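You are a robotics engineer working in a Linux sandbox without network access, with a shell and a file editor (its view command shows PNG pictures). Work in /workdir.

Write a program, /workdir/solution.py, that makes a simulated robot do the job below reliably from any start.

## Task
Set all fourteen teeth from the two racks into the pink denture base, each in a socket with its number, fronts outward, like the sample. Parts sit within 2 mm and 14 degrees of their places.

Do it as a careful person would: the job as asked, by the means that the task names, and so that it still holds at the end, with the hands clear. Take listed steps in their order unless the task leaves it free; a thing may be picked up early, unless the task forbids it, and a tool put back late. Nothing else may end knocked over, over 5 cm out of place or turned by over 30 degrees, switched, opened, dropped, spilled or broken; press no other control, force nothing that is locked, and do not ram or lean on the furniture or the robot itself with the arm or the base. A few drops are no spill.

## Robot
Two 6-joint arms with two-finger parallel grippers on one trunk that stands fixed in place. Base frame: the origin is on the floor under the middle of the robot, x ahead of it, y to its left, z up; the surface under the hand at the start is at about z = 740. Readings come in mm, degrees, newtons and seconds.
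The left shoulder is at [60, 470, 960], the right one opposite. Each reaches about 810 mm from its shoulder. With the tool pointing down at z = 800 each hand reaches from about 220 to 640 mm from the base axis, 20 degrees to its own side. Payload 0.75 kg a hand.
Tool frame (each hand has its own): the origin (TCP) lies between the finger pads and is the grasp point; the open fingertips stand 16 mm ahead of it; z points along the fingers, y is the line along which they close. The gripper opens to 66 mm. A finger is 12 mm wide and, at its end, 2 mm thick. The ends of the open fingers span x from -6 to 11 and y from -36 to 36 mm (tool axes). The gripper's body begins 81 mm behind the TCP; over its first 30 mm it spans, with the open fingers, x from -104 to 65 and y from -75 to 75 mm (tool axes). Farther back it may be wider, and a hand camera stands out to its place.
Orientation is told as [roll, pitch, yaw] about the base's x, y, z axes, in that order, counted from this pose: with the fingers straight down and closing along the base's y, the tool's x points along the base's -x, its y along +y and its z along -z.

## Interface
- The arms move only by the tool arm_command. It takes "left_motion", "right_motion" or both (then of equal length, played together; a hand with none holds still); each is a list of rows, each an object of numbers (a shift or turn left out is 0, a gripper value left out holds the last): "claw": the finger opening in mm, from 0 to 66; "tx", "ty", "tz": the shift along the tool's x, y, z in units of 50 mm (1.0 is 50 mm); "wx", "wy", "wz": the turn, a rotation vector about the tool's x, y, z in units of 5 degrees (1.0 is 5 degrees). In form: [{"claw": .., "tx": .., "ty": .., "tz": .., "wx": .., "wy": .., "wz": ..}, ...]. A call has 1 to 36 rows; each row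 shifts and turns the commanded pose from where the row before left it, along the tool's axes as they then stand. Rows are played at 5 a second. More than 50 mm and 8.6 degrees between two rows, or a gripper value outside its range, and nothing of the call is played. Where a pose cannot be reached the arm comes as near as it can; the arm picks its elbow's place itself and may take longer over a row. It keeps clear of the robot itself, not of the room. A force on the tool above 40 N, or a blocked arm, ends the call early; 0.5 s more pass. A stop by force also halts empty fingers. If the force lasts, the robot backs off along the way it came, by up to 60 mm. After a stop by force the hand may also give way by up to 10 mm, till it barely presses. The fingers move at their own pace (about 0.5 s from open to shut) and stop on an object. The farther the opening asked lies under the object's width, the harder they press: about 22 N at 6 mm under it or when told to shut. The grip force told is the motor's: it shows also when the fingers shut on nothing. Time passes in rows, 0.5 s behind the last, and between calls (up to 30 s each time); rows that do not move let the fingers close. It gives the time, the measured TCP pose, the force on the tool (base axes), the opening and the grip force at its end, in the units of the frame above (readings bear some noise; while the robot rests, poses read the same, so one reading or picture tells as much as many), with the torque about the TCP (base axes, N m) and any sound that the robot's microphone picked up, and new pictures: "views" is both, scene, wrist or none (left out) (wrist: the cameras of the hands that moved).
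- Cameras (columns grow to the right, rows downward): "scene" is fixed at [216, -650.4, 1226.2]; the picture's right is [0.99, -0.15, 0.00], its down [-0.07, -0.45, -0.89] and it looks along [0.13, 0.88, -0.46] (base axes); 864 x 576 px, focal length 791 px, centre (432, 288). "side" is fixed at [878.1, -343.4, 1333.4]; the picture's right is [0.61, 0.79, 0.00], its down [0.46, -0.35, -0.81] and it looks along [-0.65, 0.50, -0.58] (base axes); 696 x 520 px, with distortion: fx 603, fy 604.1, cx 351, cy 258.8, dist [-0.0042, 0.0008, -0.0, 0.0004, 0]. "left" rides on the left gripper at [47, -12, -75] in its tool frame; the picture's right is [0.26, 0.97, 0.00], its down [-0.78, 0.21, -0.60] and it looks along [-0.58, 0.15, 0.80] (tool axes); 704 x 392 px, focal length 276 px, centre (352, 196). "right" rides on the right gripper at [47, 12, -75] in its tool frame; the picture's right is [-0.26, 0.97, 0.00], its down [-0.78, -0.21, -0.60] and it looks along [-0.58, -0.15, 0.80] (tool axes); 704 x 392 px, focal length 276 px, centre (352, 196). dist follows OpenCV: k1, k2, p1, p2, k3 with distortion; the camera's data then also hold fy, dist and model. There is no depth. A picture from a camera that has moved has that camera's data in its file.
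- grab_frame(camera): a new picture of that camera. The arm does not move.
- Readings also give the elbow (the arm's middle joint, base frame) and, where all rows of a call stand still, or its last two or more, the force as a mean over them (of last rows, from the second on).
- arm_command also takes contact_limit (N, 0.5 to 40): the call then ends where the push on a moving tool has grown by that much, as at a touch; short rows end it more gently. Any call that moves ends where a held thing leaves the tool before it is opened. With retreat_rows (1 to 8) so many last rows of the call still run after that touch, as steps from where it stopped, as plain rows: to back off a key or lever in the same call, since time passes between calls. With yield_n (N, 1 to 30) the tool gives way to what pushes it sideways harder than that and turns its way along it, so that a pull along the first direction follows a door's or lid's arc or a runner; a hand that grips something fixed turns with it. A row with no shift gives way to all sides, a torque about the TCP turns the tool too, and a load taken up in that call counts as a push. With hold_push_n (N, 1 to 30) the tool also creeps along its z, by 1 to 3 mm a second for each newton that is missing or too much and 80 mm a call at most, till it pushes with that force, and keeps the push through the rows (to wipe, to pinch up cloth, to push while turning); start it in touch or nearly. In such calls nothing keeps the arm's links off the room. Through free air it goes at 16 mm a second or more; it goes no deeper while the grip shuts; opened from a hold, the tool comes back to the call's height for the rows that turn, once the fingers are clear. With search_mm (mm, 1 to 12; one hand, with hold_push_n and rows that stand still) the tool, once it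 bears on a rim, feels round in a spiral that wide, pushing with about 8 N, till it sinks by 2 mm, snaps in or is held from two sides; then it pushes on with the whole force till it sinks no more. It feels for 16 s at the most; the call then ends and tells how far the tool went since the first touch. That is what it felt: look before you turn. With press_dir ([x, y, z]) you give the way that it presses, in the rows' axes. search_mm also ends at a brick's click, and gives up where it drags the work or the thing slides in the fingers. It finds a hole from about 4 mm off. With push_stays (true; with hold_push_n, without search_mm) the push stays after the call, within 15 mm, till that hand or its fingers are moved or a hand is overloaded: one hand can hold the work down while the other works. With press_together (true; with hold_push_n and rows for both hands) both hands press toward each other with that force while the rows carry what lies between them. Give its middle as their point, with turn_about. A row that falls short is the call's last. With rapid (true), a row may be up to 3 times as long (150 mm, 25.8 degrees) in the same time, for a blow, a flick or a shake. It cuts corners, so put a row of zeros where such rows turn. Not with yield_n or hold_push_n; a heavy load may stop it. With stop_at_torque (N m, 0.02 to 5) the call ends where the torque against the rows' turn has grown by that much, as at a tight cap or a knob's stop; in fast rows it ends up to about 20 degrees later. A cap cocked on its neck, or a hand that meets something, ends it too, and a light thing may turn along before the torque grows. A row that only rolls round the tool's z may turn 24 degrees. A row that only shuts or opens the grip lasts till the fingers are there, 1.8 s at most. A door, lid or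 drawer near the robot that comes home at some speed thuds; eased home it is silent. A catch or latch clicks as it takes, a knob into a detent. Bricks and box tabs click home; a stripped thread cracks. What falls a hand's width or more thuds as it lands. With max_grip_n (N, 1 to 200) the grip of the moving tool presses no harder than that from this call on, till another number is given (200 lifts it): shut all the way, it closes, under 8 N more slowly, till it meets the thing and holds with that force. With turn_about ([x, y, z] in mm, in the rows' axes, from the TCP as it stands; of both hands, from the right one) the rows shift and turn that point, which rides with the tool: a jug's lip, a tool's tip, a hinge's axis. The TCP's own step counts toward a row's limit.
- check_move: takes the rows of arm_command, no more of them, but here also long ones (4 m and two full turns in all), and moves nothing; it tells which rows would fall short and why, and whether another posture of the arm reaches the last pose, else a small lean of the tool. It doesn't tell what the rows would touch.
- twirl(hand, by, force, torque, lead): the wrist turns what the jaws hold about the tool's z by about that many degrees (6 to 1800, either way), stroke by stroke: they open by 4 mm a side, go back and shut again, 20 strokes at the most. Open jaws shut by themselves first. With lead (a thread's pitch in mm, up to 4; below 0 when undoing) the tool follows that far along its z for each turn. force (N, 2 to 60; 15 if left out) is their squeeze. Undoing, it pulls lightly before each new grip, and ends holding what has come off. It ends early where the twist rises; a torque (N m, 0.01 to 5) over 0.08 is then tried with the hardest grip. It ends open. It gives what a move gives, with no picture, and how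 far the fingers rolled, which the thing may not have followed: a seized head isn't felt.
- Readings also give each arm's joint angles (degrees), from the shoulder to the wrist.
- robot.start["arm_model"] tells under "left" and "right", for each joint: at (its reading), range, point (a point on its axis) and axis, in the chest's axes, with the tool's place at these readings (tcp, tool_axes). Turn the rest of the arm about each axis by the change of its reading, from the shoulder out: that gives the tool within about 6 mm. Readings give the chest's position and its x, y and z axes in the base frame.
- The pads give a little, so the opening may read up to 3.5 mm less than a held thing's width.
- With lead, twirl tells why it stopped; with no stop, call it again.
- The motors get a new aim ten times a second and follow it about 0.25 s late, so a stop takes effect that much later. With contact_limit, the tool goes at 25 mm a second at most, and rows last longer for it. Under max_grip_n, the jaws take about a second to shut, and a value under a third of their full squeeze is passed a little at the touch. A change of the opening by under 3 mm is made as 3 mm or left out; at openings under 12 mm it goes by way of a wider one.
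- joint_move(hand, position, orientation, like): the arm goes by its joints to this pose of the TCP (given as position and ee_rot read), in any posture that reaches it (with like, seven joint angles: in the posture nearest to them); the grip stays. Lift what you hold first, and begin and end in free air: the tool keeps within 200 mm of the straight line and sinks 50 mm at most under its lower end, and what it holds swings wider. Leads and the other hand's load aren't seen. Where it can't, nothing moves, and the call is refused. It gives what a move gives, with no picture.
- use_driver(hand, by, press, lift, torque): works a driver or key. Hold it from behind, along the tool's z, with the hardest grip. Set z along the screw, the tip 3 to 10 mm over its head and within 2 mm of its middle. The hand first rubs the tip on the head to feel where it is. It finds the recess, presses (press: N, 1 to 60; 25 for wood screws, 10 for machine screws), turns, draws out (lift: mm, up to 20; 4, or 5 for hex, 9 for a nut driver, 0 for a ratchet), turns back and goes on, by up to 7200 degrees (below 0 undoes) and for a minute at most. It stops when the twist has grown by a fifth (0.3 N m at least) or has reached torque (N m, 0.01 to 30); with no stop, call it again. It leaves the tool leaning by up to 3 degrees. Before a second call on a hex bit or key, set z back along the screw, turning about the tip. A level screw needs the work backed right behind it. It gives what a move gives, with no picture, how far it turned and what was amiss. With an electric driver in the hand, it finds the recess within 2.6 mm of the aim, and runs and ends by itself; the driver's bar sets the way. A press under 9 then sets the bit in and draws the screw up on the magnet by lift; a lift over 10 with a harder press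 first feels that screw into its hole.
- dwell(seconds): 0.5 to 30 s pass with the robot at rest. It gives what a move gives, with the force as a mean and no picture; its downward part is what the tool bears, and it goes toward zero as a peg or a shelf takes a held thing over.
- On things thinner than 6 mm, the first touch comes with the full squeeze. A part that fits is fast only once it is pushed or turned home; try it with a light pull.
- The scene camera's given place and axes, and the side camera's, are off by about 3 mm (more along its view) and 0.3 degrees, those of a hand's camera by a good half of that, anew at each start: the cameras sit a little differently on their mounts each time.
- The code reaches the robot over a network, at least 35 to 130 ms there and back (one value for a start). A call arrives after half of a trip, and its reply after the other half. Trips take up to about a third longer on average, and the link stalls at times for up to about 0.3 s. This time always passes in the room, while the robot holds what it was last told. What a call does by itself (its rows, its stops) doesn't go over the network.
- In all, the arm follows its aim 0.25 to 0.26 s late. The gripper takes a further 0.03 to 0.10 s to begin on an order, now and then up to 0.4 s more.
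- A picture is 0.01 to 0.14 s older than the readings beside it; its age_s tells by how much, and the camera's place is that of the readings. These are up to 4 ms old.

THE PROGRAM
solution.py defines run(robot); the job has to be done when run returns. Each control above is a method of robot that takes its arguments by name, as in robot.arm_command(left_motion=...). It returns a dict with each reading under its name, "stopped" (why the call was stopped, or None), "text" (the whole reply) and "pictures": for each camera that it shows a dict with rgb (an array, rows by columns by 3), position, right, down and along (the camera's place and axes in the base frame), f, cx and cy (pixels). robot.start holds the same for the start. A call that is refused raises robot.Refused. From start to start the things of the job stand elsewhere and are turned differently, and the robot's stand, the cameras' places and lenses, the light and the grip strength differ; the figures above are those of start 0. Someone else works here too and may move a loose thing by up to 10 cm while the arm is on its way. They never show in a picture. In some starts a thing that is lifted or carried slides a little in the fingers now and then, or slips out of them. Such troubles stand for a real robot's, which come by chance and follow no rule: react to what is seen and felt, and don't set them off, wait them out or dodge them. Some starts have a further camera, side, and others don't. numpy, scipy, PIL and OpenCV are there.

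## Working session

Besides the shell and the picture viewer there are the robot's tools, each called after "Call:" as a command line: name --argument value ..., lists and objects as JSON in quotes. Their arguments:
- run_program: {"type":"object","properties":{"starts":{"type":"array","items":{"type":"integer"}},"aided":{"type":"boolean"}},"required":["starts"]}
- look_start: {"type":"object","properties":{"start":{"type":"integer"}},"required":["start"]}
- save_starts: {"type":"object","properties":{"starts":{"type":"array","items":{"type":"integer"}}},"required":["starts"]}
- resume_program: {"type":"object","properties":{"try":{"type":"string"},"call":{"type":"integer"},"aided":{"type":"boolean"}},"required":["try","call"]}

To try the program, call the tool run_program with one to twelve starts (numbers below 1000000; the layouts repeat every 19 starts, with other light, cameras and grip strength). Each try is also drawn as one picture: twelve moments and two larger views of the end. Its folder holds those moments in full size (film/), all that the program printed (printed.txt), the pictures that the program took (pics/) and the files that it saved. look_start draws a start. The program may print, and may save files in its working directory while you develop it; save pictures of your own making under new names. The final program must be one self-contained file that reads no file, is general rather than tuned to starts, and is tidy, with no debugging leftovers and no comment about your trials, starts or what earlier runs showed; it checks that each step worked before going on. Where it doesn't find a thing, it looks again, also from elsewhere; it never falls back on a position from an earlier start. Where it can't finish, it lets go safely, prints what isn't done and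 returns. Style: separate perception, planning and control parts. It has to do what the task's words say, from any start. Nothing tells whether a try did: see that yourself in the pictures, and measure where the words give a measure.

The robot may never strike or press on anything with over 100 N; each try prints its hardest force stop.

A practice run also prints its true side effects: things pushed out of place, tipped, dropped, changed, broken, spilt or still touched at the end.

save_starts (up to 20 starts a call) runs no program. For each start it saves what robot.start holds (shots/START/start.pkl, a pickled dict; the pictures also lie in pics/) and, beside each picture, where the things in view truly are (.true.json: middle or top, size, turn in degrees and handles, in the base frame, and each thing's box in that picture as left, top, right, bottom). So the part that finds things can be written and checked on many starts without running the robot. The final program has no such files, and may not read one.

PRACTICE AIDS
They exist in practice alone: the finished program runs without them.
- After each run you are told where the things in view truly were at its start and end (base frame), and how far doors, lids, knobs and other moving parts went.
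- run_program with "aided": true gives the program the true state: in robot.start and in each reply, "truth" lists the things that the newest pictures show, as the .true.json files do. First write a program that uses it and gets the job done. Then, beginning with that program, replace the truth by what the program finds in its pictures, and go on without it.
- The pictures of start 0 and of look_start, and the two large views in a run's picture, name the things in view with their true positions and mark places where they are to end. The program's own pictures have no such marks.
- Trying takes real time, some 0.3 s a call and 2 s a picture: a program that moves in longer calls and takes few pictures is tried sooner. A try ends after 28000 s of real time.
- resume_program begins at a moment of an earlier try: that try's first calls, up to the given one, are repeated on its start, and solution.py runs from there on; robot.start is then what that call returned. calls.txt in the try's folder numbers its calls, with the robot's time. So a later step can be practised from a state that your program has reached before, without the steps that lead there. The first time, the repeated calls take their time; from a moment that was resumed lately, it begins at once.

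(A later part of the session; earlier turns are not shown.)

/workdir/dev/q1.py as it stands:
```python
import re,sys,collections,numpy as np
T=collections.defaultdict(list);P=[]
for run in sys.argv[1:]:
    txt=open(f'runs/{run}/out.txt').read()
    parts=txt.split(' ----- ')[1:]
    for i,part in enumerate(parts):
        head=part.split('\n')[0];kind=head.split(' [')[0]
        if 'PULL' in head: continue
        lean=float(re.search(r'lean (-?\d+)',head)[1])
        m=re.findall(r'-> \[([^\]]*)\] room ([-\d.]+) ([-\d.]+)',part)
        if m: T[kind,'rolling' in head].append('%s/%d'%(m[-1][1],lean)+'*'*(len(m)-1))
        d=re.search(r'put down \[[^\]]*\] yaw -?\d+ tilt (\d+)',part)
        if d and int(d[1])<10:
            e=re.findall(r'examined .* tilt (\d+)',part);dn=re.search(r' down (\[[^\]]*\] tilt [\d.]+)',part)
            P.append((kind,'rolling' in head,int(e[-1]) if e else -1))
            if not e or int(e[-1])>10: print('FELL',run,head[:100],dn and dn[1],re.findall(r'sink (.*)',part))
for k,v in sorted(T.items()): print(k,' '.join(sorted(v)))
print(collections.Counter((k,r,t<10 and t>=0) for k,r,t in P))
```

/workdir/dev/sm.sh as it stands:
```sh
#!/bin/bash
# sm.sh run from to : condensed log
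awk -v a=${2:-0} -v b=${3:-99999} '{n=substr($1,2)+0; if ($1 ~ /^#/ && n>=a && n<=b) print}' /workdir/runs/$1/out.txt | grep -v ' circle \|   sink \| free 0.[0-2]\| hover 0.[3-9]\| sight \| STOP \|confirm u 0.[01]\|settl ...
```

Call:
run_program --starts '[38,39,40,41,42,43,47,49,50]' --aided true

```text
start 38: the program ran to its end; ended at 997 s after 500 calls; force stops 0; side effects: none; picture: runs/022_start38/film.png
truly, at the start (base frame, mm): pink denture base middle [324.0, 70.0, 772.0], turned -43.0 degrees; central incisor middle [329.0, -31.0, 749.0], turned 78.0 degrees; lateral incisor middle [514.0, -11.0, 748.0], turned -126.0 degrees; canine middle [606.0, 56.0, 749.0], turned 53.0 degrees; premolar middle [378.0, 210.0, 748.0], turned 68.0 degrees; premolar middle [376.0, 165.0, 748.0], turned 129.0 degrees; molar middle [492.0, 230.0, 748.0], turned -69.0 degrees; molar middle [561.0, 237.0, 748.0], turned 3.0 degrees; central incisor middle [420.0, 49.0, 749.0], turned -174.0 degrees; lateral incisor middle [461.0, -101.0, 748.0], turned 70.0 degrees; canine middle [503.0, 125.0, 749.0], turned 90.0 degrees; premolar middle [363.0, -132.0, 748.0], turned -72.0 degrees; premolar middle [472.0, 37.0, 748.0], turned -15.0 degrees; molar middle [429.0, 115.0, 748.0], turned 7.0 degrees; molar middle [472.0, -170.0, 748.0], turned -104.0 degrees; tooth rack middle [420.0, -100.0, 746.0], turned -90.0 degrees
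truly, at the end (base frame, mm): pink denture base middle [324.0, 70.0, 772.0], turned -43.0 degrees; central incisor middle [311.0, 50.0, 806.0], turned -31.0 degrees; lateral incisor middle [301.0, 63.0, 805.0], turned -77.0 degrees; canine middle [326.0, 47.0, 806.0], turned 8.0 degrees; premolar middle [305.0, 84.0, 805.0], turned 66.0 degrees; premolar middle [302.0, 77.0, 805.0], turned -107.0 degrees; molar middle [309.0, 92.0, 805.0], turned -122.0 degrees; molar middle [355.0, 63.0, 805.0], turned -137.0 degrees; central incisor middle [305.0, 56.0, 806.0], turned -55.0 degrees; lateral incisor middle [318.0, 47.0, 805.0], turned -10.0 degrees; canine middle [301.0, 70.0, 806.0], turned -94.0 degrees; premolar middle [340.0, 52.0, 805.0], turned 28.0 degrees; premolar middle [333.0, 49.0, 805.0], turned 20.0 degrees; molar middle [315.0, 100.0, 805.0], turned -129.0 degrees; molar middle [347.0, 57.0, 805.0], turned 36.0 degrees; sample denture middle [408.0, -275.0, 760.0], turned -90.0 degrees
truly, parts that move: dial turns from 0 (shut) to 355 (open) degrees: 0 at the start, 0 to 0 on the way, 0 at the end; kitchen scale tare button slides from 0 (shut) to 2 (open) mm: -0 at the start, -0 to -0 on the way, -0 at the end
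#496 t989 inspected | TRUE molar d[0.3 -1.3 -0.1] yaw -122 tilt 0
All fourteen teeth are set.
wall 1173 cpu 152 mem 304

start 39: the program ran to its end; ended at 1772 s after 841 calls; force stops 0; side effects: none; picture: runs/022_start39/film.png
truly, at the start (base frame, mm): pink denture base middle [449.0, 97.0, 772.0], turned 93.0 degrees; central incisor middle [503.0, 1.0, 749.0], turned -63.0 degrees; lateral incisor middle [294.0, -49.0, 748.0], turned 110.0 degrees; canine middle [612.0, 247.0, 749.0], turned -93.0 degrees; premolar middle [309.0, 98.0, 748.0], turned -107.0 degrees; premolar middle [596.0, 360.0, 748.0], turned -107.0 degrees; molar middle [320.0, 22.0, 748.0], turned -15.0 degrees; molar middle [353.0, 158.0, 748.0], turned -86.0 degrees; central incisor middle [294.0, -197.0, 749.0], turned -66.0 degrees; lateral incisor middle [488.0, -162.0, 748.0], turned 36.0 degrees; canine middle [461.0, -103.0, 749.0], turned 124.0 degrees; premolar middle [471.0, -80.0, 748.0], turned -87.0 degrees; premolar middle [493.0, 206.0, 748.0], turned 95.0 degrees; molar middle [478.0, -5.0, 748.0], turned 84.0 degrees; molar middle [338.0, -76.0, 748.0], turned -26.0 degrees; tooth rack middle [420.0, -100.0, 746.0], turned -90.0 degrees
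truly, at the end (base frame, mm): pink denture base middle [449.0, 97.0, 772.0], turned 93.0 degrees; central incisor middle [472.0, 103.0, 806.0], turned 105.0 degrees; lateral incisor middle [470.0, 87.0, 805.0], turned 60.0 degrees; canine middle [465.0, 81.0, 806.0], turned 41.0 degrees; premolar middle [450.0, 121.0, 805.0], turned -16.0 degrees; premolar middle [459.0, 77.0, 805.0], turned -151.0 degrees; molar middle [444.0, 71.0, 805.0], turned -167.0 degrees; molar middle [441.0, 123.0, 805.0], turned -7.0 degrees; central incisor middle [473.0, 94.0, 806.0], turned 81.0 degrees; lateral incisor middle [469.0, 110.0, 805.0], turned 128.0 degrees; canine middle [464.0, 115.0, 806.0], turned 144.0 degrees; premolar middle [457.0, 118.0, 805.0], turned -24.0 degrees; premolar middle [452.0, 74.0, 805.0], turned -160.0 degrees; molar middle [434.0, 69.0, 805.0], turned 7.0 degrees; molar middle [431.0, 123.0, 805.0], turned -1.0 degrees; sample denture middle [408.0, -275.0, 760.0], turned -90.0 degrees
truly, parts that move: dial turns from 0 (shut) to 355 (open) degrees: 0 at the start, 0 to 0 on the way, 0 at the end; kitchen scale tare button slides from 0 (shut) to 2 (open) mm: -0 at the start, -0 to -0 on the way, -0 at the end
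#837 t1765 inspected | TRUE molar d[0.3 1.1 -0.1] yaw -7 tilt 0
All fourteen teeth are set.
wall 1914 cpu 296 mem 347

start 40: the program ran to its end; ended at 1412 s after 714 calls; force stops 0; side effects: none; picture: runs/022_start40/film.png
truly, at the start (base frame, mm): pink denture base middle [373.0, 63.0, 772.0], turned 85.0 degrees; central incisor middle [569.0, -6.0, 749.0], turned -122.0 degrees; lateral incisor middle [537.0, -239.0, 748.0], turned -174.0 degrees; canine middle [404.0, -88.0, 749.0], turned 1.0 degrees; premolar middle [543.0, 308.0, 748.0], turned -156.0 degrees; premolar middle [412.0, 263.0, 748.0], turned -16.0 degrees; molar middle [405.0, 225.0, 748.0], turned 145.0 degrees; molar middle [568.0, 208.0, 748.0], turned -151.0 degrees; central incisor middle [551.0, -99.0, 749.0], turned 3.0 degrees; lateral incisor middle [512.0, 22.0, 748.0], turned -11.0 degrees; canine middle [408.0, -186.0, 749.0], turned 154.0 degrees; premolar middle [354.0, -160.0, 748.0], turned 110.0 degrees; premolar middle [487.0, 43.0, 748.0], turned -128.0 degrees; molar middle [459.0, 34.0, 748.0], turned -76.0 degrees; molar middle [489.0, 94.0, 748.0], turned 167.0 degrees; tooth rack middle [470.0, 190.0, 746.0], turned -90.0 degrees
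truly, at the end (base frame, mm): pink denture base middle [373.0, 63.0, 772.0], turned 85.0 degrees; central incisor middle [396.0, 65.0, 806.0], turned 97.0 degrees; lateral incisor middle [394.0, 73.0, 805.0], turned 118.0 degrees; canine middle [387.0, 44.0, 806.0], turned 34.0 degrees; premolar middle [384.0, 83.0, 805.0], turned 148.0 degrees; premolar middle [373.0, 39.0, 805.0], turned 14.0 degrees; molar middle [354.0, 37.0, 805.0], turned -1.0 degrees; molar middle [359.0, 91.0, 805.0], turned 171.0 degrees; central incisor middle [396.0, 56.0, 806.0], turned 69.0 degrees; lateral incisor middle [392.0, 49.0, 805.0], turned 52.0 degrees; canine middle [390.0, 78.0, 806.0], turned 136.0 degrees; premolar middle [377.0, 86.0, 805.0], turned -24.0 degrees; premolar middle [380.0, 41.0, 805.0], turned -159.0 degrees; molar middle [369.0, 89.0, 805.0], turned -16.0 degrees; molar middle [364.0, 38.0, 805.0], turned 5.0 degrees; sample denture middle [458.0, -325.0, 760.0], turned -90.0 degrees
truly, parts that move: dial turns from 0 (shut) to 355 (open) degrees: 0 at the start, 0 to 0 on the way, 0 at the end; kitchen scale tare button slides from 0 (shut) to 2 (open) mm: -0 at the start, -0 to -0 on the way, -0 at the end
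#710 t1405 inspected | TRUE molar d[1.4 3.0 -0.1] yaw 5 tilt 0
All fourteen teeth are set.
wall 1573 cpu 269 mem 362

start 41: the program ran to its end; ended at 1812 s after 838 calls; force stops 0; side effects: none; picture: runs/022_start41/film.png
truly, at the start (base frame, mm): pink denture base middle [540.0, 349.0, 772.0], turned -10.0 degrees; central incisor middle [566.0, 49.0, 749.0], turned -85.0 degrees; lateral incisor middle [490.0, -71.0, 748.0], turned -172.0 degrees; canine middle [520.0, -66.0, 749.0], turned 108.0 degrees; premolar middle [379.0, -40.0, 748.0], turned 43.0 degrees; premolar middle [451.0, -15.0, 748.0], turned -19.0 degrees; molar middle [576.0, 233.0, 748.0], turned -116.0 degrees; molar middle [458.0, 263.0, 748.0], turned -158.0 degrees; central incisor middle [414.0, 122.0, 749.0], turned -140.0 degrees; lateral incisor middle [484.0, -135.0, 748.0], turned 163.0 degrees; canine middle [383.0, -251.0, 749.0], turned 12.0 degrees; premolar middle [594.0, 29.0, 748.0], turned -110.0 degrees; premolar middle [619.0, 59.0, 748.0], turned -24.0 degrees; molar middle [437.0, -41.0, 748.0], turned -15.0 degrees; molar middle [536.0, -130.0, 744.0], turned -179.0 degrees; tooth rack middle [562.0, -163.0, 746.0], turned -96.0 degrees
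truly, at the end (base frame, mm): pink denture base middle [540.0, 350.0, 772.0], turned -11.0 degrees; central incisor middle [531.0, 327.0, 806.0], turned -23.0 degrees; lateral incisor middle [525.0, 332.0, 805.0], turned -43.0 degrees; canine middle [554.0, 331.0, 806.0], turned 41.0 degrees; premolar middle [563.0, 343.0, 805.0], turned 60.0 degrees; premolar middle [559.0, 337.0, 805.0], turned -127.0 degrees; molar middle [570.0, 360.0, 805.0], turned -105.0 degrees; molar middle [566.0, 351.0, 805.0], turned 69.0 degrees; central incisor middle [540.0, 326.0, 806.0], turned 1.0 degrees; lateral incisor middle [547.0, 327.0, 805.0], turned 21.0 degrees; canine middle [520.0, 337.0, 806.0], turned -62.0 degrees; premolar middle [517.0, 345.0, 805.0], turned -72.0 degrees; premolar middle [516.0, 352.0, 805.0], turned -81.0 degrees; molar middle [515.0, 360.0, 805.0], turned -90.0 degrees; molar middle [516.0, 371.0, 805.0], turned 84.0 degrees; sample denture middle [508.0, -325.0, 760.0], turned -90.0 degrees
truly, parts that move: dial turns from 0 (shut) to 355 (open) degrees: 0 at the start, 0 to 0 on the way, 0 at the end; kitchen scale tare button slides from 0 (shut) to 2 (open) mm: -0 at the start, -0 to -0 on the way, -0 at the end
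#834 t1804 inspected | TRUE premola d[-6.1 -2.2 -0.1] yaw 60 tilt 0
All fourteen teeth are set.
wall 2012 cpu 389 mem 365

start 42: the program ran to its end; ended at 1244 s after 668 calls; force stops 0; side effects: none; picture: runs/022_start42/film.png
truly, at the start (base frame, mm): pink denture base middle [476.0, 6.0, 772.0], turned -78.0 degrees; central incisor middle [326.0, -26.0, 749.0], turned -57.0 degrees; lateral incisor middle [508.0, 127.0, 748.0], turned 122.0 degrees; canine middle [434.0, 336.0, 749.0], turned 81.0 degrees; premolar middle [543.0, 92.0, 748.0], turned -128.0 degrees; premolar middle [343.0, 162.0, 748.0], turned -14.0 degrees; molar middle [370.0, 161.0, 748.0], turned 80.0 degrees; molar middle [569.0, 370.0, 748.0], turned -150.0 degrees; central incisor middle [369.0, -153.0, 749.0], turned -134.0 degrees; lateral incisor middle [373.0, 12.0, 748.0], turned 41.0 degrees; canine middle [409.0, 98.0, 749.0], turned -135.0 degrees; premolar middle [536.0, 143.0, 748.0], turned 34.0 degrees; premolar middle [363.0, 67.0, 748.0], turned 70.0 degrees; molar middle [556.0, -218.0, 748.0], turned 3.0 degrees; molar middle [380.0, -94.0, 748.0], turned -147.0 degrees; tooth rack middle [470.0, -150.0, 746.0], turned -90.0 degrees
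truly, at the end (base frame, mm): pink denture base middle [476.0, 5.0, 772.0], turned -78.0 degrees; central incisor middle [452.0, 5.0, 806.0], turned -90.0 degrees; lateral incisor middle [458.0, -10.0, 805.0], turned -44.0 degrees; canine middle [456.0, 19.0, 806.0], turned -129.0 degrees; premolar middle [462.0, 24.0, 805.0], turned 39.0 degrees; premolar middle [478.0, -18.0, 805.0], turned 173.0 degrees; molar middle [486.0, 35.0, 805.0], turned -163.0 degrees; molar middle [476.0, 32.0, 805.0], turned -157.0 degrees; central incisor middle [454.0, -4.0, 806.0], turned -66.0 degrees; lateral incisor middle [453.0, 12.0, 805.0], turned -110.0 degrees; canine middle [464.0, -15.0, 806.0], turned -27.0 degrees; premolar middle [468.0, 28.0, 805.0], turned 33.0 degrees; premolar middle [471.0, -17.0, 805.0], turned 164.0 degrees; molar middle [497.0, -18.0, 805.0], turned 8.0 degrees; molar middle [487.0, -18.0, 805.0], turned -178.0 degrees; sample denture middle [458.0, -325.0, 760.0], turned -90.0 degrees
truly, parts that move: dial turns from 0 (shut) to 355 (open) degrees: 0 at the start, 0 to 0 on the way, 0 at the end; kitchen scale tare button slides from 0 (shut) to 2 (open) mm: -0 at the start, -0 to -0 on the way, -0 at the end
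#664 t1236 inspected | TRUE molar d[-8.7 12.5 -0.1] yaw -157 tilt 0
All fourteen teeth are set.
wall 1417 cpu 198 mem 340

start 43: the program ran to its end; ended at 1091 s after 580 calls; force stops 0; side effects: none; picture: runs/022_start43/film.png
truly, at the start (base frame, mm): pink denture base middle [444.0, -2.0, 772.0], turned 91.0 degrees; central incisor middle [543.0, 77.0, 749.0], turned -44.0 degrees; lateral incisor middle [566.0, -3.0, 748.0], turned 94.0 degrees; canine middle [397.0, 202.0, 749.0], turned 173.0 degrees; premolar middle [524.0, 1.0, 748.0], turned -101.0 degrees; premolar middle [579.0, 243.0, 748.0], turned 178.0 degrees; molar middle [515.0, 174.0, 748.0], turned 66.0 degrees; molar middle [510.0, 75.0, 748.0], turned 165.0 degrees; central incisor middle [519.0, -158.0, 749.0], turned 140.0 degrees; lateral incisor middle [397.0, 106.0, 748.0], turned -134.0 degrees; canine middle [416.0, 158.0, 749.0], turned -110.0 degrees; premolar middle [332.0, -219.0, 748.0], turned -129.0 degrees; premolar middle [355.0, -124.0, 748.0], turned -149.0 degrees; molar middle [536.0, -246.0, 748.0], turned 114.0 degrees; molar middle [611.0, -52.0, 748.0], turned -123.0 degrees; tooth rack middle [470.0, 190.0, 746.0], turned -90.0 degrees
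truly, at the end (base frame, mm): pink denture base middle [444.0, -1.0, 772.0], turned 91.0 degrees; central incisor middle [468.0, -5.0, 806.0], turned 79.0 degrees; lateral incisor middle [465.0, -13.0, 805.0], turned 58.0 degrees; canine middle [460.0, -18.0, 806.0], turned 40.0 degrees; premolar middle [453.0, 20.0, 805.0], turned -26.0 degrees; premolar middle [446.0, 22.0, 805.0], turned 163.0 degrees; molar middle [427.0, 26.0, 805.0], turned 175.0 degrees; molar middle [437.0, 24.0, 805.0], turned 170.0 degrees; central incisor middle [467.0, 3.0, 806.0], turned 101.0 degrees; lateral incisor middle [464.0, 11.0, 805.0], turned 124.0 degrees; canine middle [459.0, 16.0, 806.0], turned 142.0 degrees; premolar middle [447.0, -25.0, 805.0], turned -160.0 degrees; premolar middle [454.0, -22.0, 805.0], turned 26.0 degrees; molar middle [439.0, -27.0, 805.0], turned 12.0 degrees; molar middle [428.0, -29.0, 805.0], turned -175.0 degrees; sample denture middle [458.0, -325.0, 760.0], turned -90.0 degrees
truly, parts that move: dial turns from 0 (shut) to 355 (open) degrees: 0 at the start, 0 to 0 on the way, 0 at the end; kitchen scale tare button slides from 0 (shut) to 2 (open) mm: -0 at the start, -0 to -0 on the way, -0 at the end
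#576 t1084 inspected | TRUE molar d[3.7 -0.0 -0.1] yaw 175 tilt 0
All fourteen teeth are set.
wall 1252 cpu 162 mem 304

start 47: the program ran to its end; ended at 1653 s after 787 calls; force stops 0; side effects: none; picture: runs/022_start47/film.png
truly, at the start (base frame, mm): pink denture base middle [521.0, 32.0, 772.0], turned -176.0 degrees; central incisor middle [521.0, -89.0, 749.0], turned -68.0 degrees; lateral incisor middle [541.0, 119.0, 748.0], turned 68.0 degrees; canine middle [402.0, 98.0, 749.0], turned -140.0 degrees; premolar middle [344.0, 150.0, 748.0], turned 146.0 degrees; premolar middle [559.0, 356.0, 748.0], turned -22.0 degrees; molar middle [441.0, 41.0, 748.0], turned 31.0 degrees; molar middle [439.0, 233.0, 744.0], turned -147.0 degrees; central incisor middle [424.0, -120.0, 749.0], turned -142.0 degrees; lateral incisor middle [376.0, 72.0, 748.0], turned 33.0 degrees; canine middle [543.0, -295.0, 749.0], turned -64.0 degrees; premolar middle [396.0, -88.0, 748.0], turned 149.0 degrees; premolar middle [511.0, -130.0, 748.0], turned 177.0 degrees; molar middle [535.0, -204.0, 748.0], turned 179.0 degrees; molar middle [359.0, 7.0, 748.0], turned 77.0 degrees; tooth rack middle [470.0, -150.0, 746.0], turned -90.0 degrees
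truly, at the end (base frame, mm): pink denture base middle [521.0, 32.0, 772.0], turned -176.0 degrees; central incisor middle [515.0, 56.0, 806.0], turned -164.0 degrees; lateral incisor middle [531.0, 54.0, 805.0], turned 152.0 degrees; canine middle [537.0, 49.0, 806.0], turned 133.0 degrees; premolar middle [544.0, 36.0, 805.0], turned -69.0 degrees; premolar middle [497.0, 33.0, 805.0], turned 75.0 degrees; molar middle [547.0, 28.0, 805.0], turned -75.0 degrees; molar middle [549.0, 18.0, 805.0], turned -82.0 degrees; central incisor middle [523.0, 56.0, 806.0], turned 172.0 degrees; lateral incisor middle [507.0, 52.0, 805.0], turned -143.0 degrees; canine middle [502.0, 47.0, 806.0], turned -125.0 degrees; premolar middle [541.0, 43.0, 805.0], turned 120.0 degrees; premolar middle [499.0, 40.0, 805.0], turned -113.0 degrees; molar middle [495.0, 14.0, 805.0], turned -89.0 degrees; molar middle [495.0, 24.0, 805.0], turned 83.0 degrees; sample denture middle [458.0, -325.0, 760.0], turned -90.0 degrees
truly, parts that move: dial turns from 0 (shut) to 355 (open) degrees: 0 at the start, 0 to 0 on the way, 0 at the end; kitchen scale tare button slides from 0 (shut) to 2 (open) mm: -0 at the start, -0 to -0 on the way, -0 at the end
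#783 t1646 inspected | TRUE molar d[5.8 -2.9 -0.1] yaw 83 tilt 0
All fourteen teeth are set.
wall 1872 cpu 369 mem 347

start 49: the program ran to its end; ended at 2406 s after 938 calls; force stops 0; side effects: dt r4 on the floor; picture: runs/022_start49/film.png
truly, at the start (base frame, mm): pink denture base middle [482.0, 16.0, 772.0], turned -99.0 degrees; central incisor middle [564.0, -10.0, 749.0], turned -174.0 degrees; lateral incisor middle [384.0, -55.0, 748.0], turned -95.0 degrees; canine middle [403.0, 184.0, 749.0], turned -177.0 degrees; premolar middle [389.0, 1.0, 748.0], turned -49.0 degrees; premolar middle [526.0, 209.0, 748.0], turned -98.0 degrees; molar middle [442.0, 118.0, 748.0], turned 64.0 degrees; molar middle [370.0, 32.0, 748.0], turned 98.0 degrees; central incisor middle [429.0, -62.0, 749.0], turned -71.0 degrees; lateral incisor middle [544.0, 237.0, 748.0], turned -3.0 degrees; canine middle [563.0, 118.0, 749.0], turned 140.0 degrees; premolar middle [519.0, -86.0, 748.0], turned 36.0 degrees; premolar middle [559.0, -68.0, 748.0], turned 168.0 degrees; molar middle [509.0, -135.0, 748.0], turned 53.0 degrees; molar middle [426.0, -118.0, 748.0], turned 138.0 degrees; tooth rack middle [470.0, -150.0, 746.0], turned -90.0 degrees
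truly, at the end (base frame, mm): pink denture base middle [482.0, 16.0, 772.0], turned -100.0 degrees; central incisor middle [459.0, 24.0, 806.0], turned -112.0 degrees; lateral incisor middle [459.0, 8.0, 805.0], turned -67.0 degrees; canine middle [463.0, 2.0, 806.0], turned -48.0 degrees; premolar middle [475.0, -7.0, 805.0], turned -29.0 degrees; premolar middle [469.0, -3.0, 805.0], turned 144.0 degrees; molar middle [492.0, 41.0, 805.0], turned 1.0 degrees; molar middle [502.0, 40.0, 805.0], turned 173.0 degrees; central incisor middle [458.0, 16.0, 806.0], turned -88.0 degrees; lateral incisor middle [463.0, 31.0, 805.0], turned -132.0 degrees; canine middle [469.0, 36.0, 806.0], turned -151.0 degrees; premolar middle [173.0, 330.0, 2.0], turned -66.0 degrees; premolar middle [476.0, 38.0, 805.0], turned 16.0 degrees; molar middle [493.0, -13.0, 805.0], turned 166.0 degrees; molar middle [483.0, -10.0, 805.0], turned 160.0 degrees; sample denture middle [458.0, -325.0, 760.0], turned -90.0 degrees
truly, parts that move: dial turns from 0 (shut) to 355 (open) degrees: 0 at the start, 0 to 0 on the way, 0 at the end; kitchen scale tare button slides from 0 (shut) to 2 (open) mm: -0 at the start, -0 to -0 on the way, -0 at the end; curing box door turns from 0 (shut) to 115 (open) degrees: 0 at the start, 0 to 0 on the way, 0 at the end
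#934 t2369 STRAY premolar [501.8 56.2 792.4] yaw -131 tilt 103 u 0.39 lead 1.02 | TRUE molar d[0.2 -16.2 12.6] yaw 173 tilt 0
Not done: no tooth is seen to be set in socket 5 left.
wall 2557 cpu 560 mem 365

start 50: the program ran to its end; ended at 1338 s after 683 calls; force stops 0; side effects: none; picture: runs/022_start50/film.png
truly, at the start (base frame, mm): pink denture base middle [511.0, 15.0, 772.0], turned -53.0 degrees; central incisor middle [537.0, 223.0, 743.0], turned -118.0 degrees; lateral incisor middle [370.0, 119.0, 748.0], turned -27.0 degrees; canine middle [399.0, -33.0, 749.0], turned 118.0 degrees; premolar middle [606.0, -30.0, 748.0], turned 27.0 degrees; premolar middle [396.0, 284.0, 748.0], turned 82.0 degrees; molar middle [378.0, 196.0, 748.0], turned 71.0 degrees; molar middle [402.0, 21.0, 748.0], turned -30.0 degrees; central incisor middle [602.0, 105.0, 749.0], turned -25.0 degrees; lateral incisor middle [606.0, -152.0, 748.0], turned -170.0 degrees; canine middle [473.0, -157.0, 749.0], turned 68.0 degrees; premolar middle [374.0, -77.0, 748.0], turned 22.0 degrees; premolar middle [560.0, -246.0, 748.0], turned -42.0 degrees; molar middle [461.0, -221.0, 748.0], turned 19.0 degrees; molar middle [575.0, -119.0, 748.0], turned 84.0 degrees; tooth rack middle [577.0, 209.0, 746.0], turned -75.0 degrees
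truly, at the end (base frame, mm): pink denture base middle [509.0, 14.0, 772.0], turned -52.0 degrees; central incisor middle [488.0, 3.0, 806.0], turned -64.0 degrees; lateral incisor middle [500.0, -8.0, 805.0], turned -19.0 degrees; canine middle [486.0, 18.0, 806.0], turned -104.0 degrees; premolar middle [522.0, -6.0, 805.0], turned 19.0 degrees; premolar middle [493.0, 31.0, 805.0], turned -124.0 degrees; molar middle [506.0, 45.0, 805.0], turned -138.0 degrees; molar middle [498.0, 38.0, 805.0], turned 48.0 degrees; central incisor middle [493.0, -4.0, 806.0], turned -41.0 degrees; lateral incisor middle [486.0, 10.0, 805.0], turned -84.0 degrees; canine middle [507.0, -9.0, 806.0], turned -3.0 degrees; premolar middle [489.0, 25.0, 805.0], turned -115.0 degrees; premolar middle [515.0, -8.0, 805.0], turned 11.0 degrees; molar middle [530.0, -3.0, 805.0], turned -153.0 degrees; molar middle [539.0, 2.0, 805.0], turned 33.0 degrees; sample denture middle [508.0, -325.0, 760.0], turned -90.0 degrees
truly, parts that move: dial turns from 0 (shut) to 355 (open) degrees: 0 at the start, 0 to 0 on the way, 0 at the end; kitchen scale tare button slides from 0 (shut) to 2 (open) mm: -0 at the start, -0 to -0 on the way, -0 at the end
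#679 t1330 inspected | TRUE molar d[-2.5 2.8 -0.1] yaw 48 tilt 0
All fourteen teeth are set.
wall 1519 cpu 227 mem 362
```

```bash
cd /workdir; for s in 38 39 40 41 42 43 47 49 50; do echo == $s; grep -E 'TROUBLE|UNSEAT|STRAY|search|base again|PULL' runs/022_start$s/out.txt | sed -E 's/stopped in row//; s/; the commanded.*//' | cut -c1-130 | head -14; done; python3 dev/q1.py $(cd runs; ls -d 022_*) | grep 'FELL\|Counter' | cut -c1-330;  python3 dev/p2.py $(cd runs; ls -d 022_*) | grep -v "^('"
```

```text
== 38
== 39
#89 t300 search [447.9 96.3 804.5] ['premolar']
#149 t455 TROUBLE the fingers could not be brought round the canine
#153 t462 search [613.7 245.0 753.5] ['premolar']
#584 t1244 TROUBLE the left arm stopped:  10 (left hand): the held thing left the tool
#589 t1252 search [522.6 202.8 837.4] ['premolar']
#603 t1294 TROUBLE the fingers could not be brought round the premolar
#617 t1319 TROUBLE the fingers could not be brought round the premolar
#621 t1326 ----- PULL premolar [548.0 70.1 742.8] by [-2.4 13.8 0.0] left tilt 17
#644 t1359 search [545.8 83.7 742.8] ['premolar']
== 40
#86 t283 search [370.8 60.4 804.5] ['molar']
#175 t545 TROUBLE the fingers could not be brought round the canine
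#284 t736 TROUBLE the fingers could not be brought round the canine
== 41
#686 t1442 TROUBLE the molar is no longer where it was
#690 t1449 search [443.2 46.6 766.5] ['molar']
== 42
== 43
== 47
#359 t765 TROUBLE the fingers did not close properly on the lateral incisor
#364 t773 search [537.0 119.6 758.0] ['lateral incisor']
#434 t1045 TROUBLE the fingers did not close properly on the central incisor
#439 t1053 search [348.9 69.1 752.3] ['central incisor']
== 49
#220 t531 TROUBLE the fingers could not be brought round the molar
#350 t736 TROUBLE the fingers could not be brought round the molar
#494 t1011 TROUBLE the right arm stopped:  3 (right hand): the held thing left the tool
#499 t1020 search [477.6 44.4 831.8] ['premolar']
#627 t1268 search None ['premolar']
#648 t1320 STRAY premolar [501.5 55.6 790.5] yaw 174 tilt 103 u 0.33 lead 1.09 | TRUE molar d[0.5 -15.6 14.5] yaw 173 tilt 0
#648 t1320 search None ['premolar']
#729 t1606 STRAY premolar [503.0 14.9 798.2] yaw 145 tilt 85 u 0.35 lead 1.02 | TRUE molar d[-1.0 25.1 6.8] yaw 173 tilt 0
#733 t1646 TROUBLE the premolar is no longer where it was
#737 t1653 search [504.0 16.2 813.1] ['premolar']
#857 t2057 STRAY premolar [504.7 55.1 790.5] yaw 164 tilt 100 u 0.34 lead 1.13 | TRUE molar d[-2.7 -15.1 14.5] yaw 173 tilt 0
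#857 t2057 search None ['premolar']
#934 t2369 STRAY premolar [501.8 56.2 792.4] yaw -131 tilt 103 u 0.39 lead 1.02 | TRUE molar d[0.2 -16.2 12.6] yaw 173 tilt 0
== 50
#121 t384 TROUBLE the fingers could not be brought round the premolar
FELL 022_start41 canine [398.8 -16.6 749.1] for 3 left left lean 8 skew 0 rolling w 6.9 [458.5 71.1 740.9] tilt 0.6 ['7.7 7.7 F0.2', '0.7 1.7 F3.0', '0.7 0.5 F4.8', '0.7 -0.7 F8.2']
FELL 022_start41 canine [459.5 62.5 743.6] for 3 left right lean 39 skew 7  w 6.6 [461.9 71.3 740.7] tilt 0.3 ['6.5 6.5 F1.2', '3.5 0.5 F6.4', '3.5 -2.5 F6.3', '6.7 6.7 F-1.3', '2.3 0.7 F2.6', '0.6 -1.6 F1.3', '0.1 -2.8 F4.5', '0.1 -4.0 F5.5']
FELL 022_start42 lateral incisor [380.3 2.4 748.1] for 2 right left lean 22 skew 0 rolling w 5.9 [391.0 224.3 741.1] tilt 0.7 ['3.7 3.7 F-2.0', '2.0 0.0 F7.7']
Counter({('canine', False, True): 8, ('central incisor', False, True): 6, ('molar', False, True): 5, ('lateral incisor', False, True): 4, ('premolar', False, True): 4, ('central incisor', True, True): 3, ('canine', True, False): 1, ('canine', False, False): 1, ('lateral incisor', True, False): 1, ('lateral incisor', True, True):
022_start39 premolar [596.5 359.7 748.4] for 4 left left lean 8 skew 0  w 8.2 lost [7.0]Traceback (most recent call last):
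  File "/workdir/dev/p2.py", line 6, in <module>
    head=part.split('\n')[0];kind=head.split(' [')[0];z=float(head.split(']')[0].split()[-1]);lean=float(re.search(r'lean (-?\d+)',head)[1])
                                                                                                         ~~~~~~~~~~~~~~~~~~~~~~~~~~~~~~~^^^
TypeError: 'NoneType' object is not subscriptable
```

```bash
cd /workdir; ls; ls runs | tail -30; wc -l src/*.py; df -h . | tail -1
```

```text
__pycache__
dev
old
out
pics
runs
shots
solution.py
src
start0
016_start3802
016_start3807
017_start20
017_start21
017_start23
017_start31
017_start33
017_start34
018_start22
018_start24
018_start25
018_start26
018_start27
018_start28
020_start26
021_start29
021_start30
021_start32
021_start35
021_start36
021_start37
022_start38
022_start39
022_start40
022_start41
022_start42
022_start43
022_start47
022_start49
022_start50
   159 src/a_head.py
    96 src/b_parts.py
   117 src/bb_teeth.py
   232 src/c_view.py
   187 src/d_base.py
    80 src/e_spot.py
   355 src/f_fit.py
   112 src/f_seat.py
    48 src/g_table.py
   549 src/k_plan.py
   210 src/m_arm.py
   126 src/n_survey.py
   493 src/p_job.py
  2764 total
/dev/vda        252G  4.8G   77G   6% /
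```

```bash
cd /workdir; export OMP_NUM_THREADS=1; W=170 dev/sm.sh 022_start49 470 500
```

```text
#471 sunk [1.0 1.0 5.8] -> [0.0 -0.2 -4.2] room 4.6 4.6 4.8 aim [0.0 0.0 0.0]
#471 letting go [0.0 -0.2 -4.2]
#474 released depth 4.3 -> 4.0 by 9.0 w 13.6 of 13.8
#479 seats 2 1 left 1 []
#480 seats 3 1 left -0.5 []
#481 seats 4 1 left 0.5 []
#482 seats 5 1 left 0.5 []
#482 inspected | central d[1.8 -5.2 0.9] yaw -112 tilt 0
#482 ----- premolar [518.0 -82.2 747.8] for 4 left right lean 34 skew 0  w 8.2
#488 settled [-0.1 -0.5 -0.6]
#490 gripped 6.8 7.0 7.0
#491 in hand u 0.08 [0.4 -0.2 0.2 1.0 0.4 0.3] tip [0.4 -0.2 0.3] w 6.8 tilt 1 | premola d[0.0 -4.7 0.4] yaw 36 tilt 0
#492 in hand u 0.07 [0.0 0.0 0.0 0.0 0.0 0.0] tip [-0.0 0.0 0.0] w 6.8 tilt 17 | premola d[1.6 -4.4 -0.2] yaw 40 tilt 16
#494 TROUBLE the right arm stopped:  3 (right hand): the held thing left the tool; the commanded pose is now the measured one
#499 search [477.6 44.4 831.8] ['premolar']
```

```bash
cd /workdir; export OMP_NUM_THREADS=1; cat dev/h6.py | head -40; python3 dev/h6.py 022_start49 488 496; sed -n '488,497p' runs/022_start49/calls.txt | cut -c1-400
```

```text
exec(open('/workdir/dev/kv.py').read())
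L,K,ch=keeps(sys.argv[1]);a,b=map(int,sys.argv[2:4]);cal={}
for k in K:
    for d in k.get('views',[]):
        if k['n']<=b or d['hand'] not in cal: c=Calibration(ch[d['hand']],d['cal'][1]);c.values=d['cal'][0];cal[d['hand']]=c
for n in range(a,b+1):
    r=L[n];h='left' if 'left_motion' in r['kw'] else 'right' if 'right_motion' in r['kw'] else None
    if not h: print(n,r['call']);continue
    rows=r['kw'][h+'_motion'];j=ch[h].solve(measured(r,h));T=cal[h].tool(j);low=carry(T,finger_points(r[h+'_width']))[:,2].min();body=carry(T,BODY_POINTS)[:,2].min()
    print(n,h[0],len(rows),'mm',np.array([50*length([x['tx'],x['ty'],x['tz']]) for x in rows[:4]]).round(1),rows[0].get('claw',''),'tip',carry(T,FINGERTIP).round(1),'low %.1f body %.0f w %.1f'%(low,body,r[h+'_width']),'F',np.array(r[h+'_force']).round(),(r['stopped'] or '')[60:80])
488 r 3 mm [2.00 0.00 1.90]  tip [520.20 -81.40 751.20] low 748.4 body 789 w 16.7 F [-1.00 -0.00 -1.00] 
489 grab_frame
490 r 2 mm [0.00 0.00] 0.0 tip [521.20 -81.20 752.00] low 749.3 body 789 w 6.8 F [-2.00 -2.00 0.00] 
491 r 5 mm [21.60 10.00 10.00 0.00]  tip [521.70 -80.80 783.40] low 780.7 body 821 w 6.8 F [-0.00 -1.00 -2.00] 
492 r 8 mm [81.30 39.00 39.80 41.30]  tip [437.00 60.40 852.30] low 850.5 body 910 w 6.8 F [-6.00 -7.00 -1.00] 
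493 r 7 mm [14.40 12.70 11.60 5.70]  tip [477.20 43.40 838.50] low 835.6 body 875 w 6.8 F [8.00 12.00 -0.00] 
494 r 3 mm [27.50 0.00 17.60]  tip [477.60 44.40 831.80] low 829.0 body 868 w 0.0 F [1.00 1.00 -0.00]  the commanded pose 
495 r 2 mm [26.40 0.00]  tip [478.10 45.10 836.70] low 833.9 body 872 w 0.0 F [4.00 8.00 -5.00] 
496 r 2 mm [0.00 0.00] 8.0 tip [478.60 45.60 839.50] low 836.6 body 874 w 8.2 F [10.00 17.00 -3.00] 
488 1000.7 s arm_command
489 1000.8 s grab_frame
490 1002.3 s arm_command
491 1003.9 s arm_command
492 1006.6 s arm_command
493 1009.2 s arm_command
494 1010.7 s arm_command
495 1011.8 s arm_command
496 1013.0 s arm_command
497 1015.0 s arm_command
```

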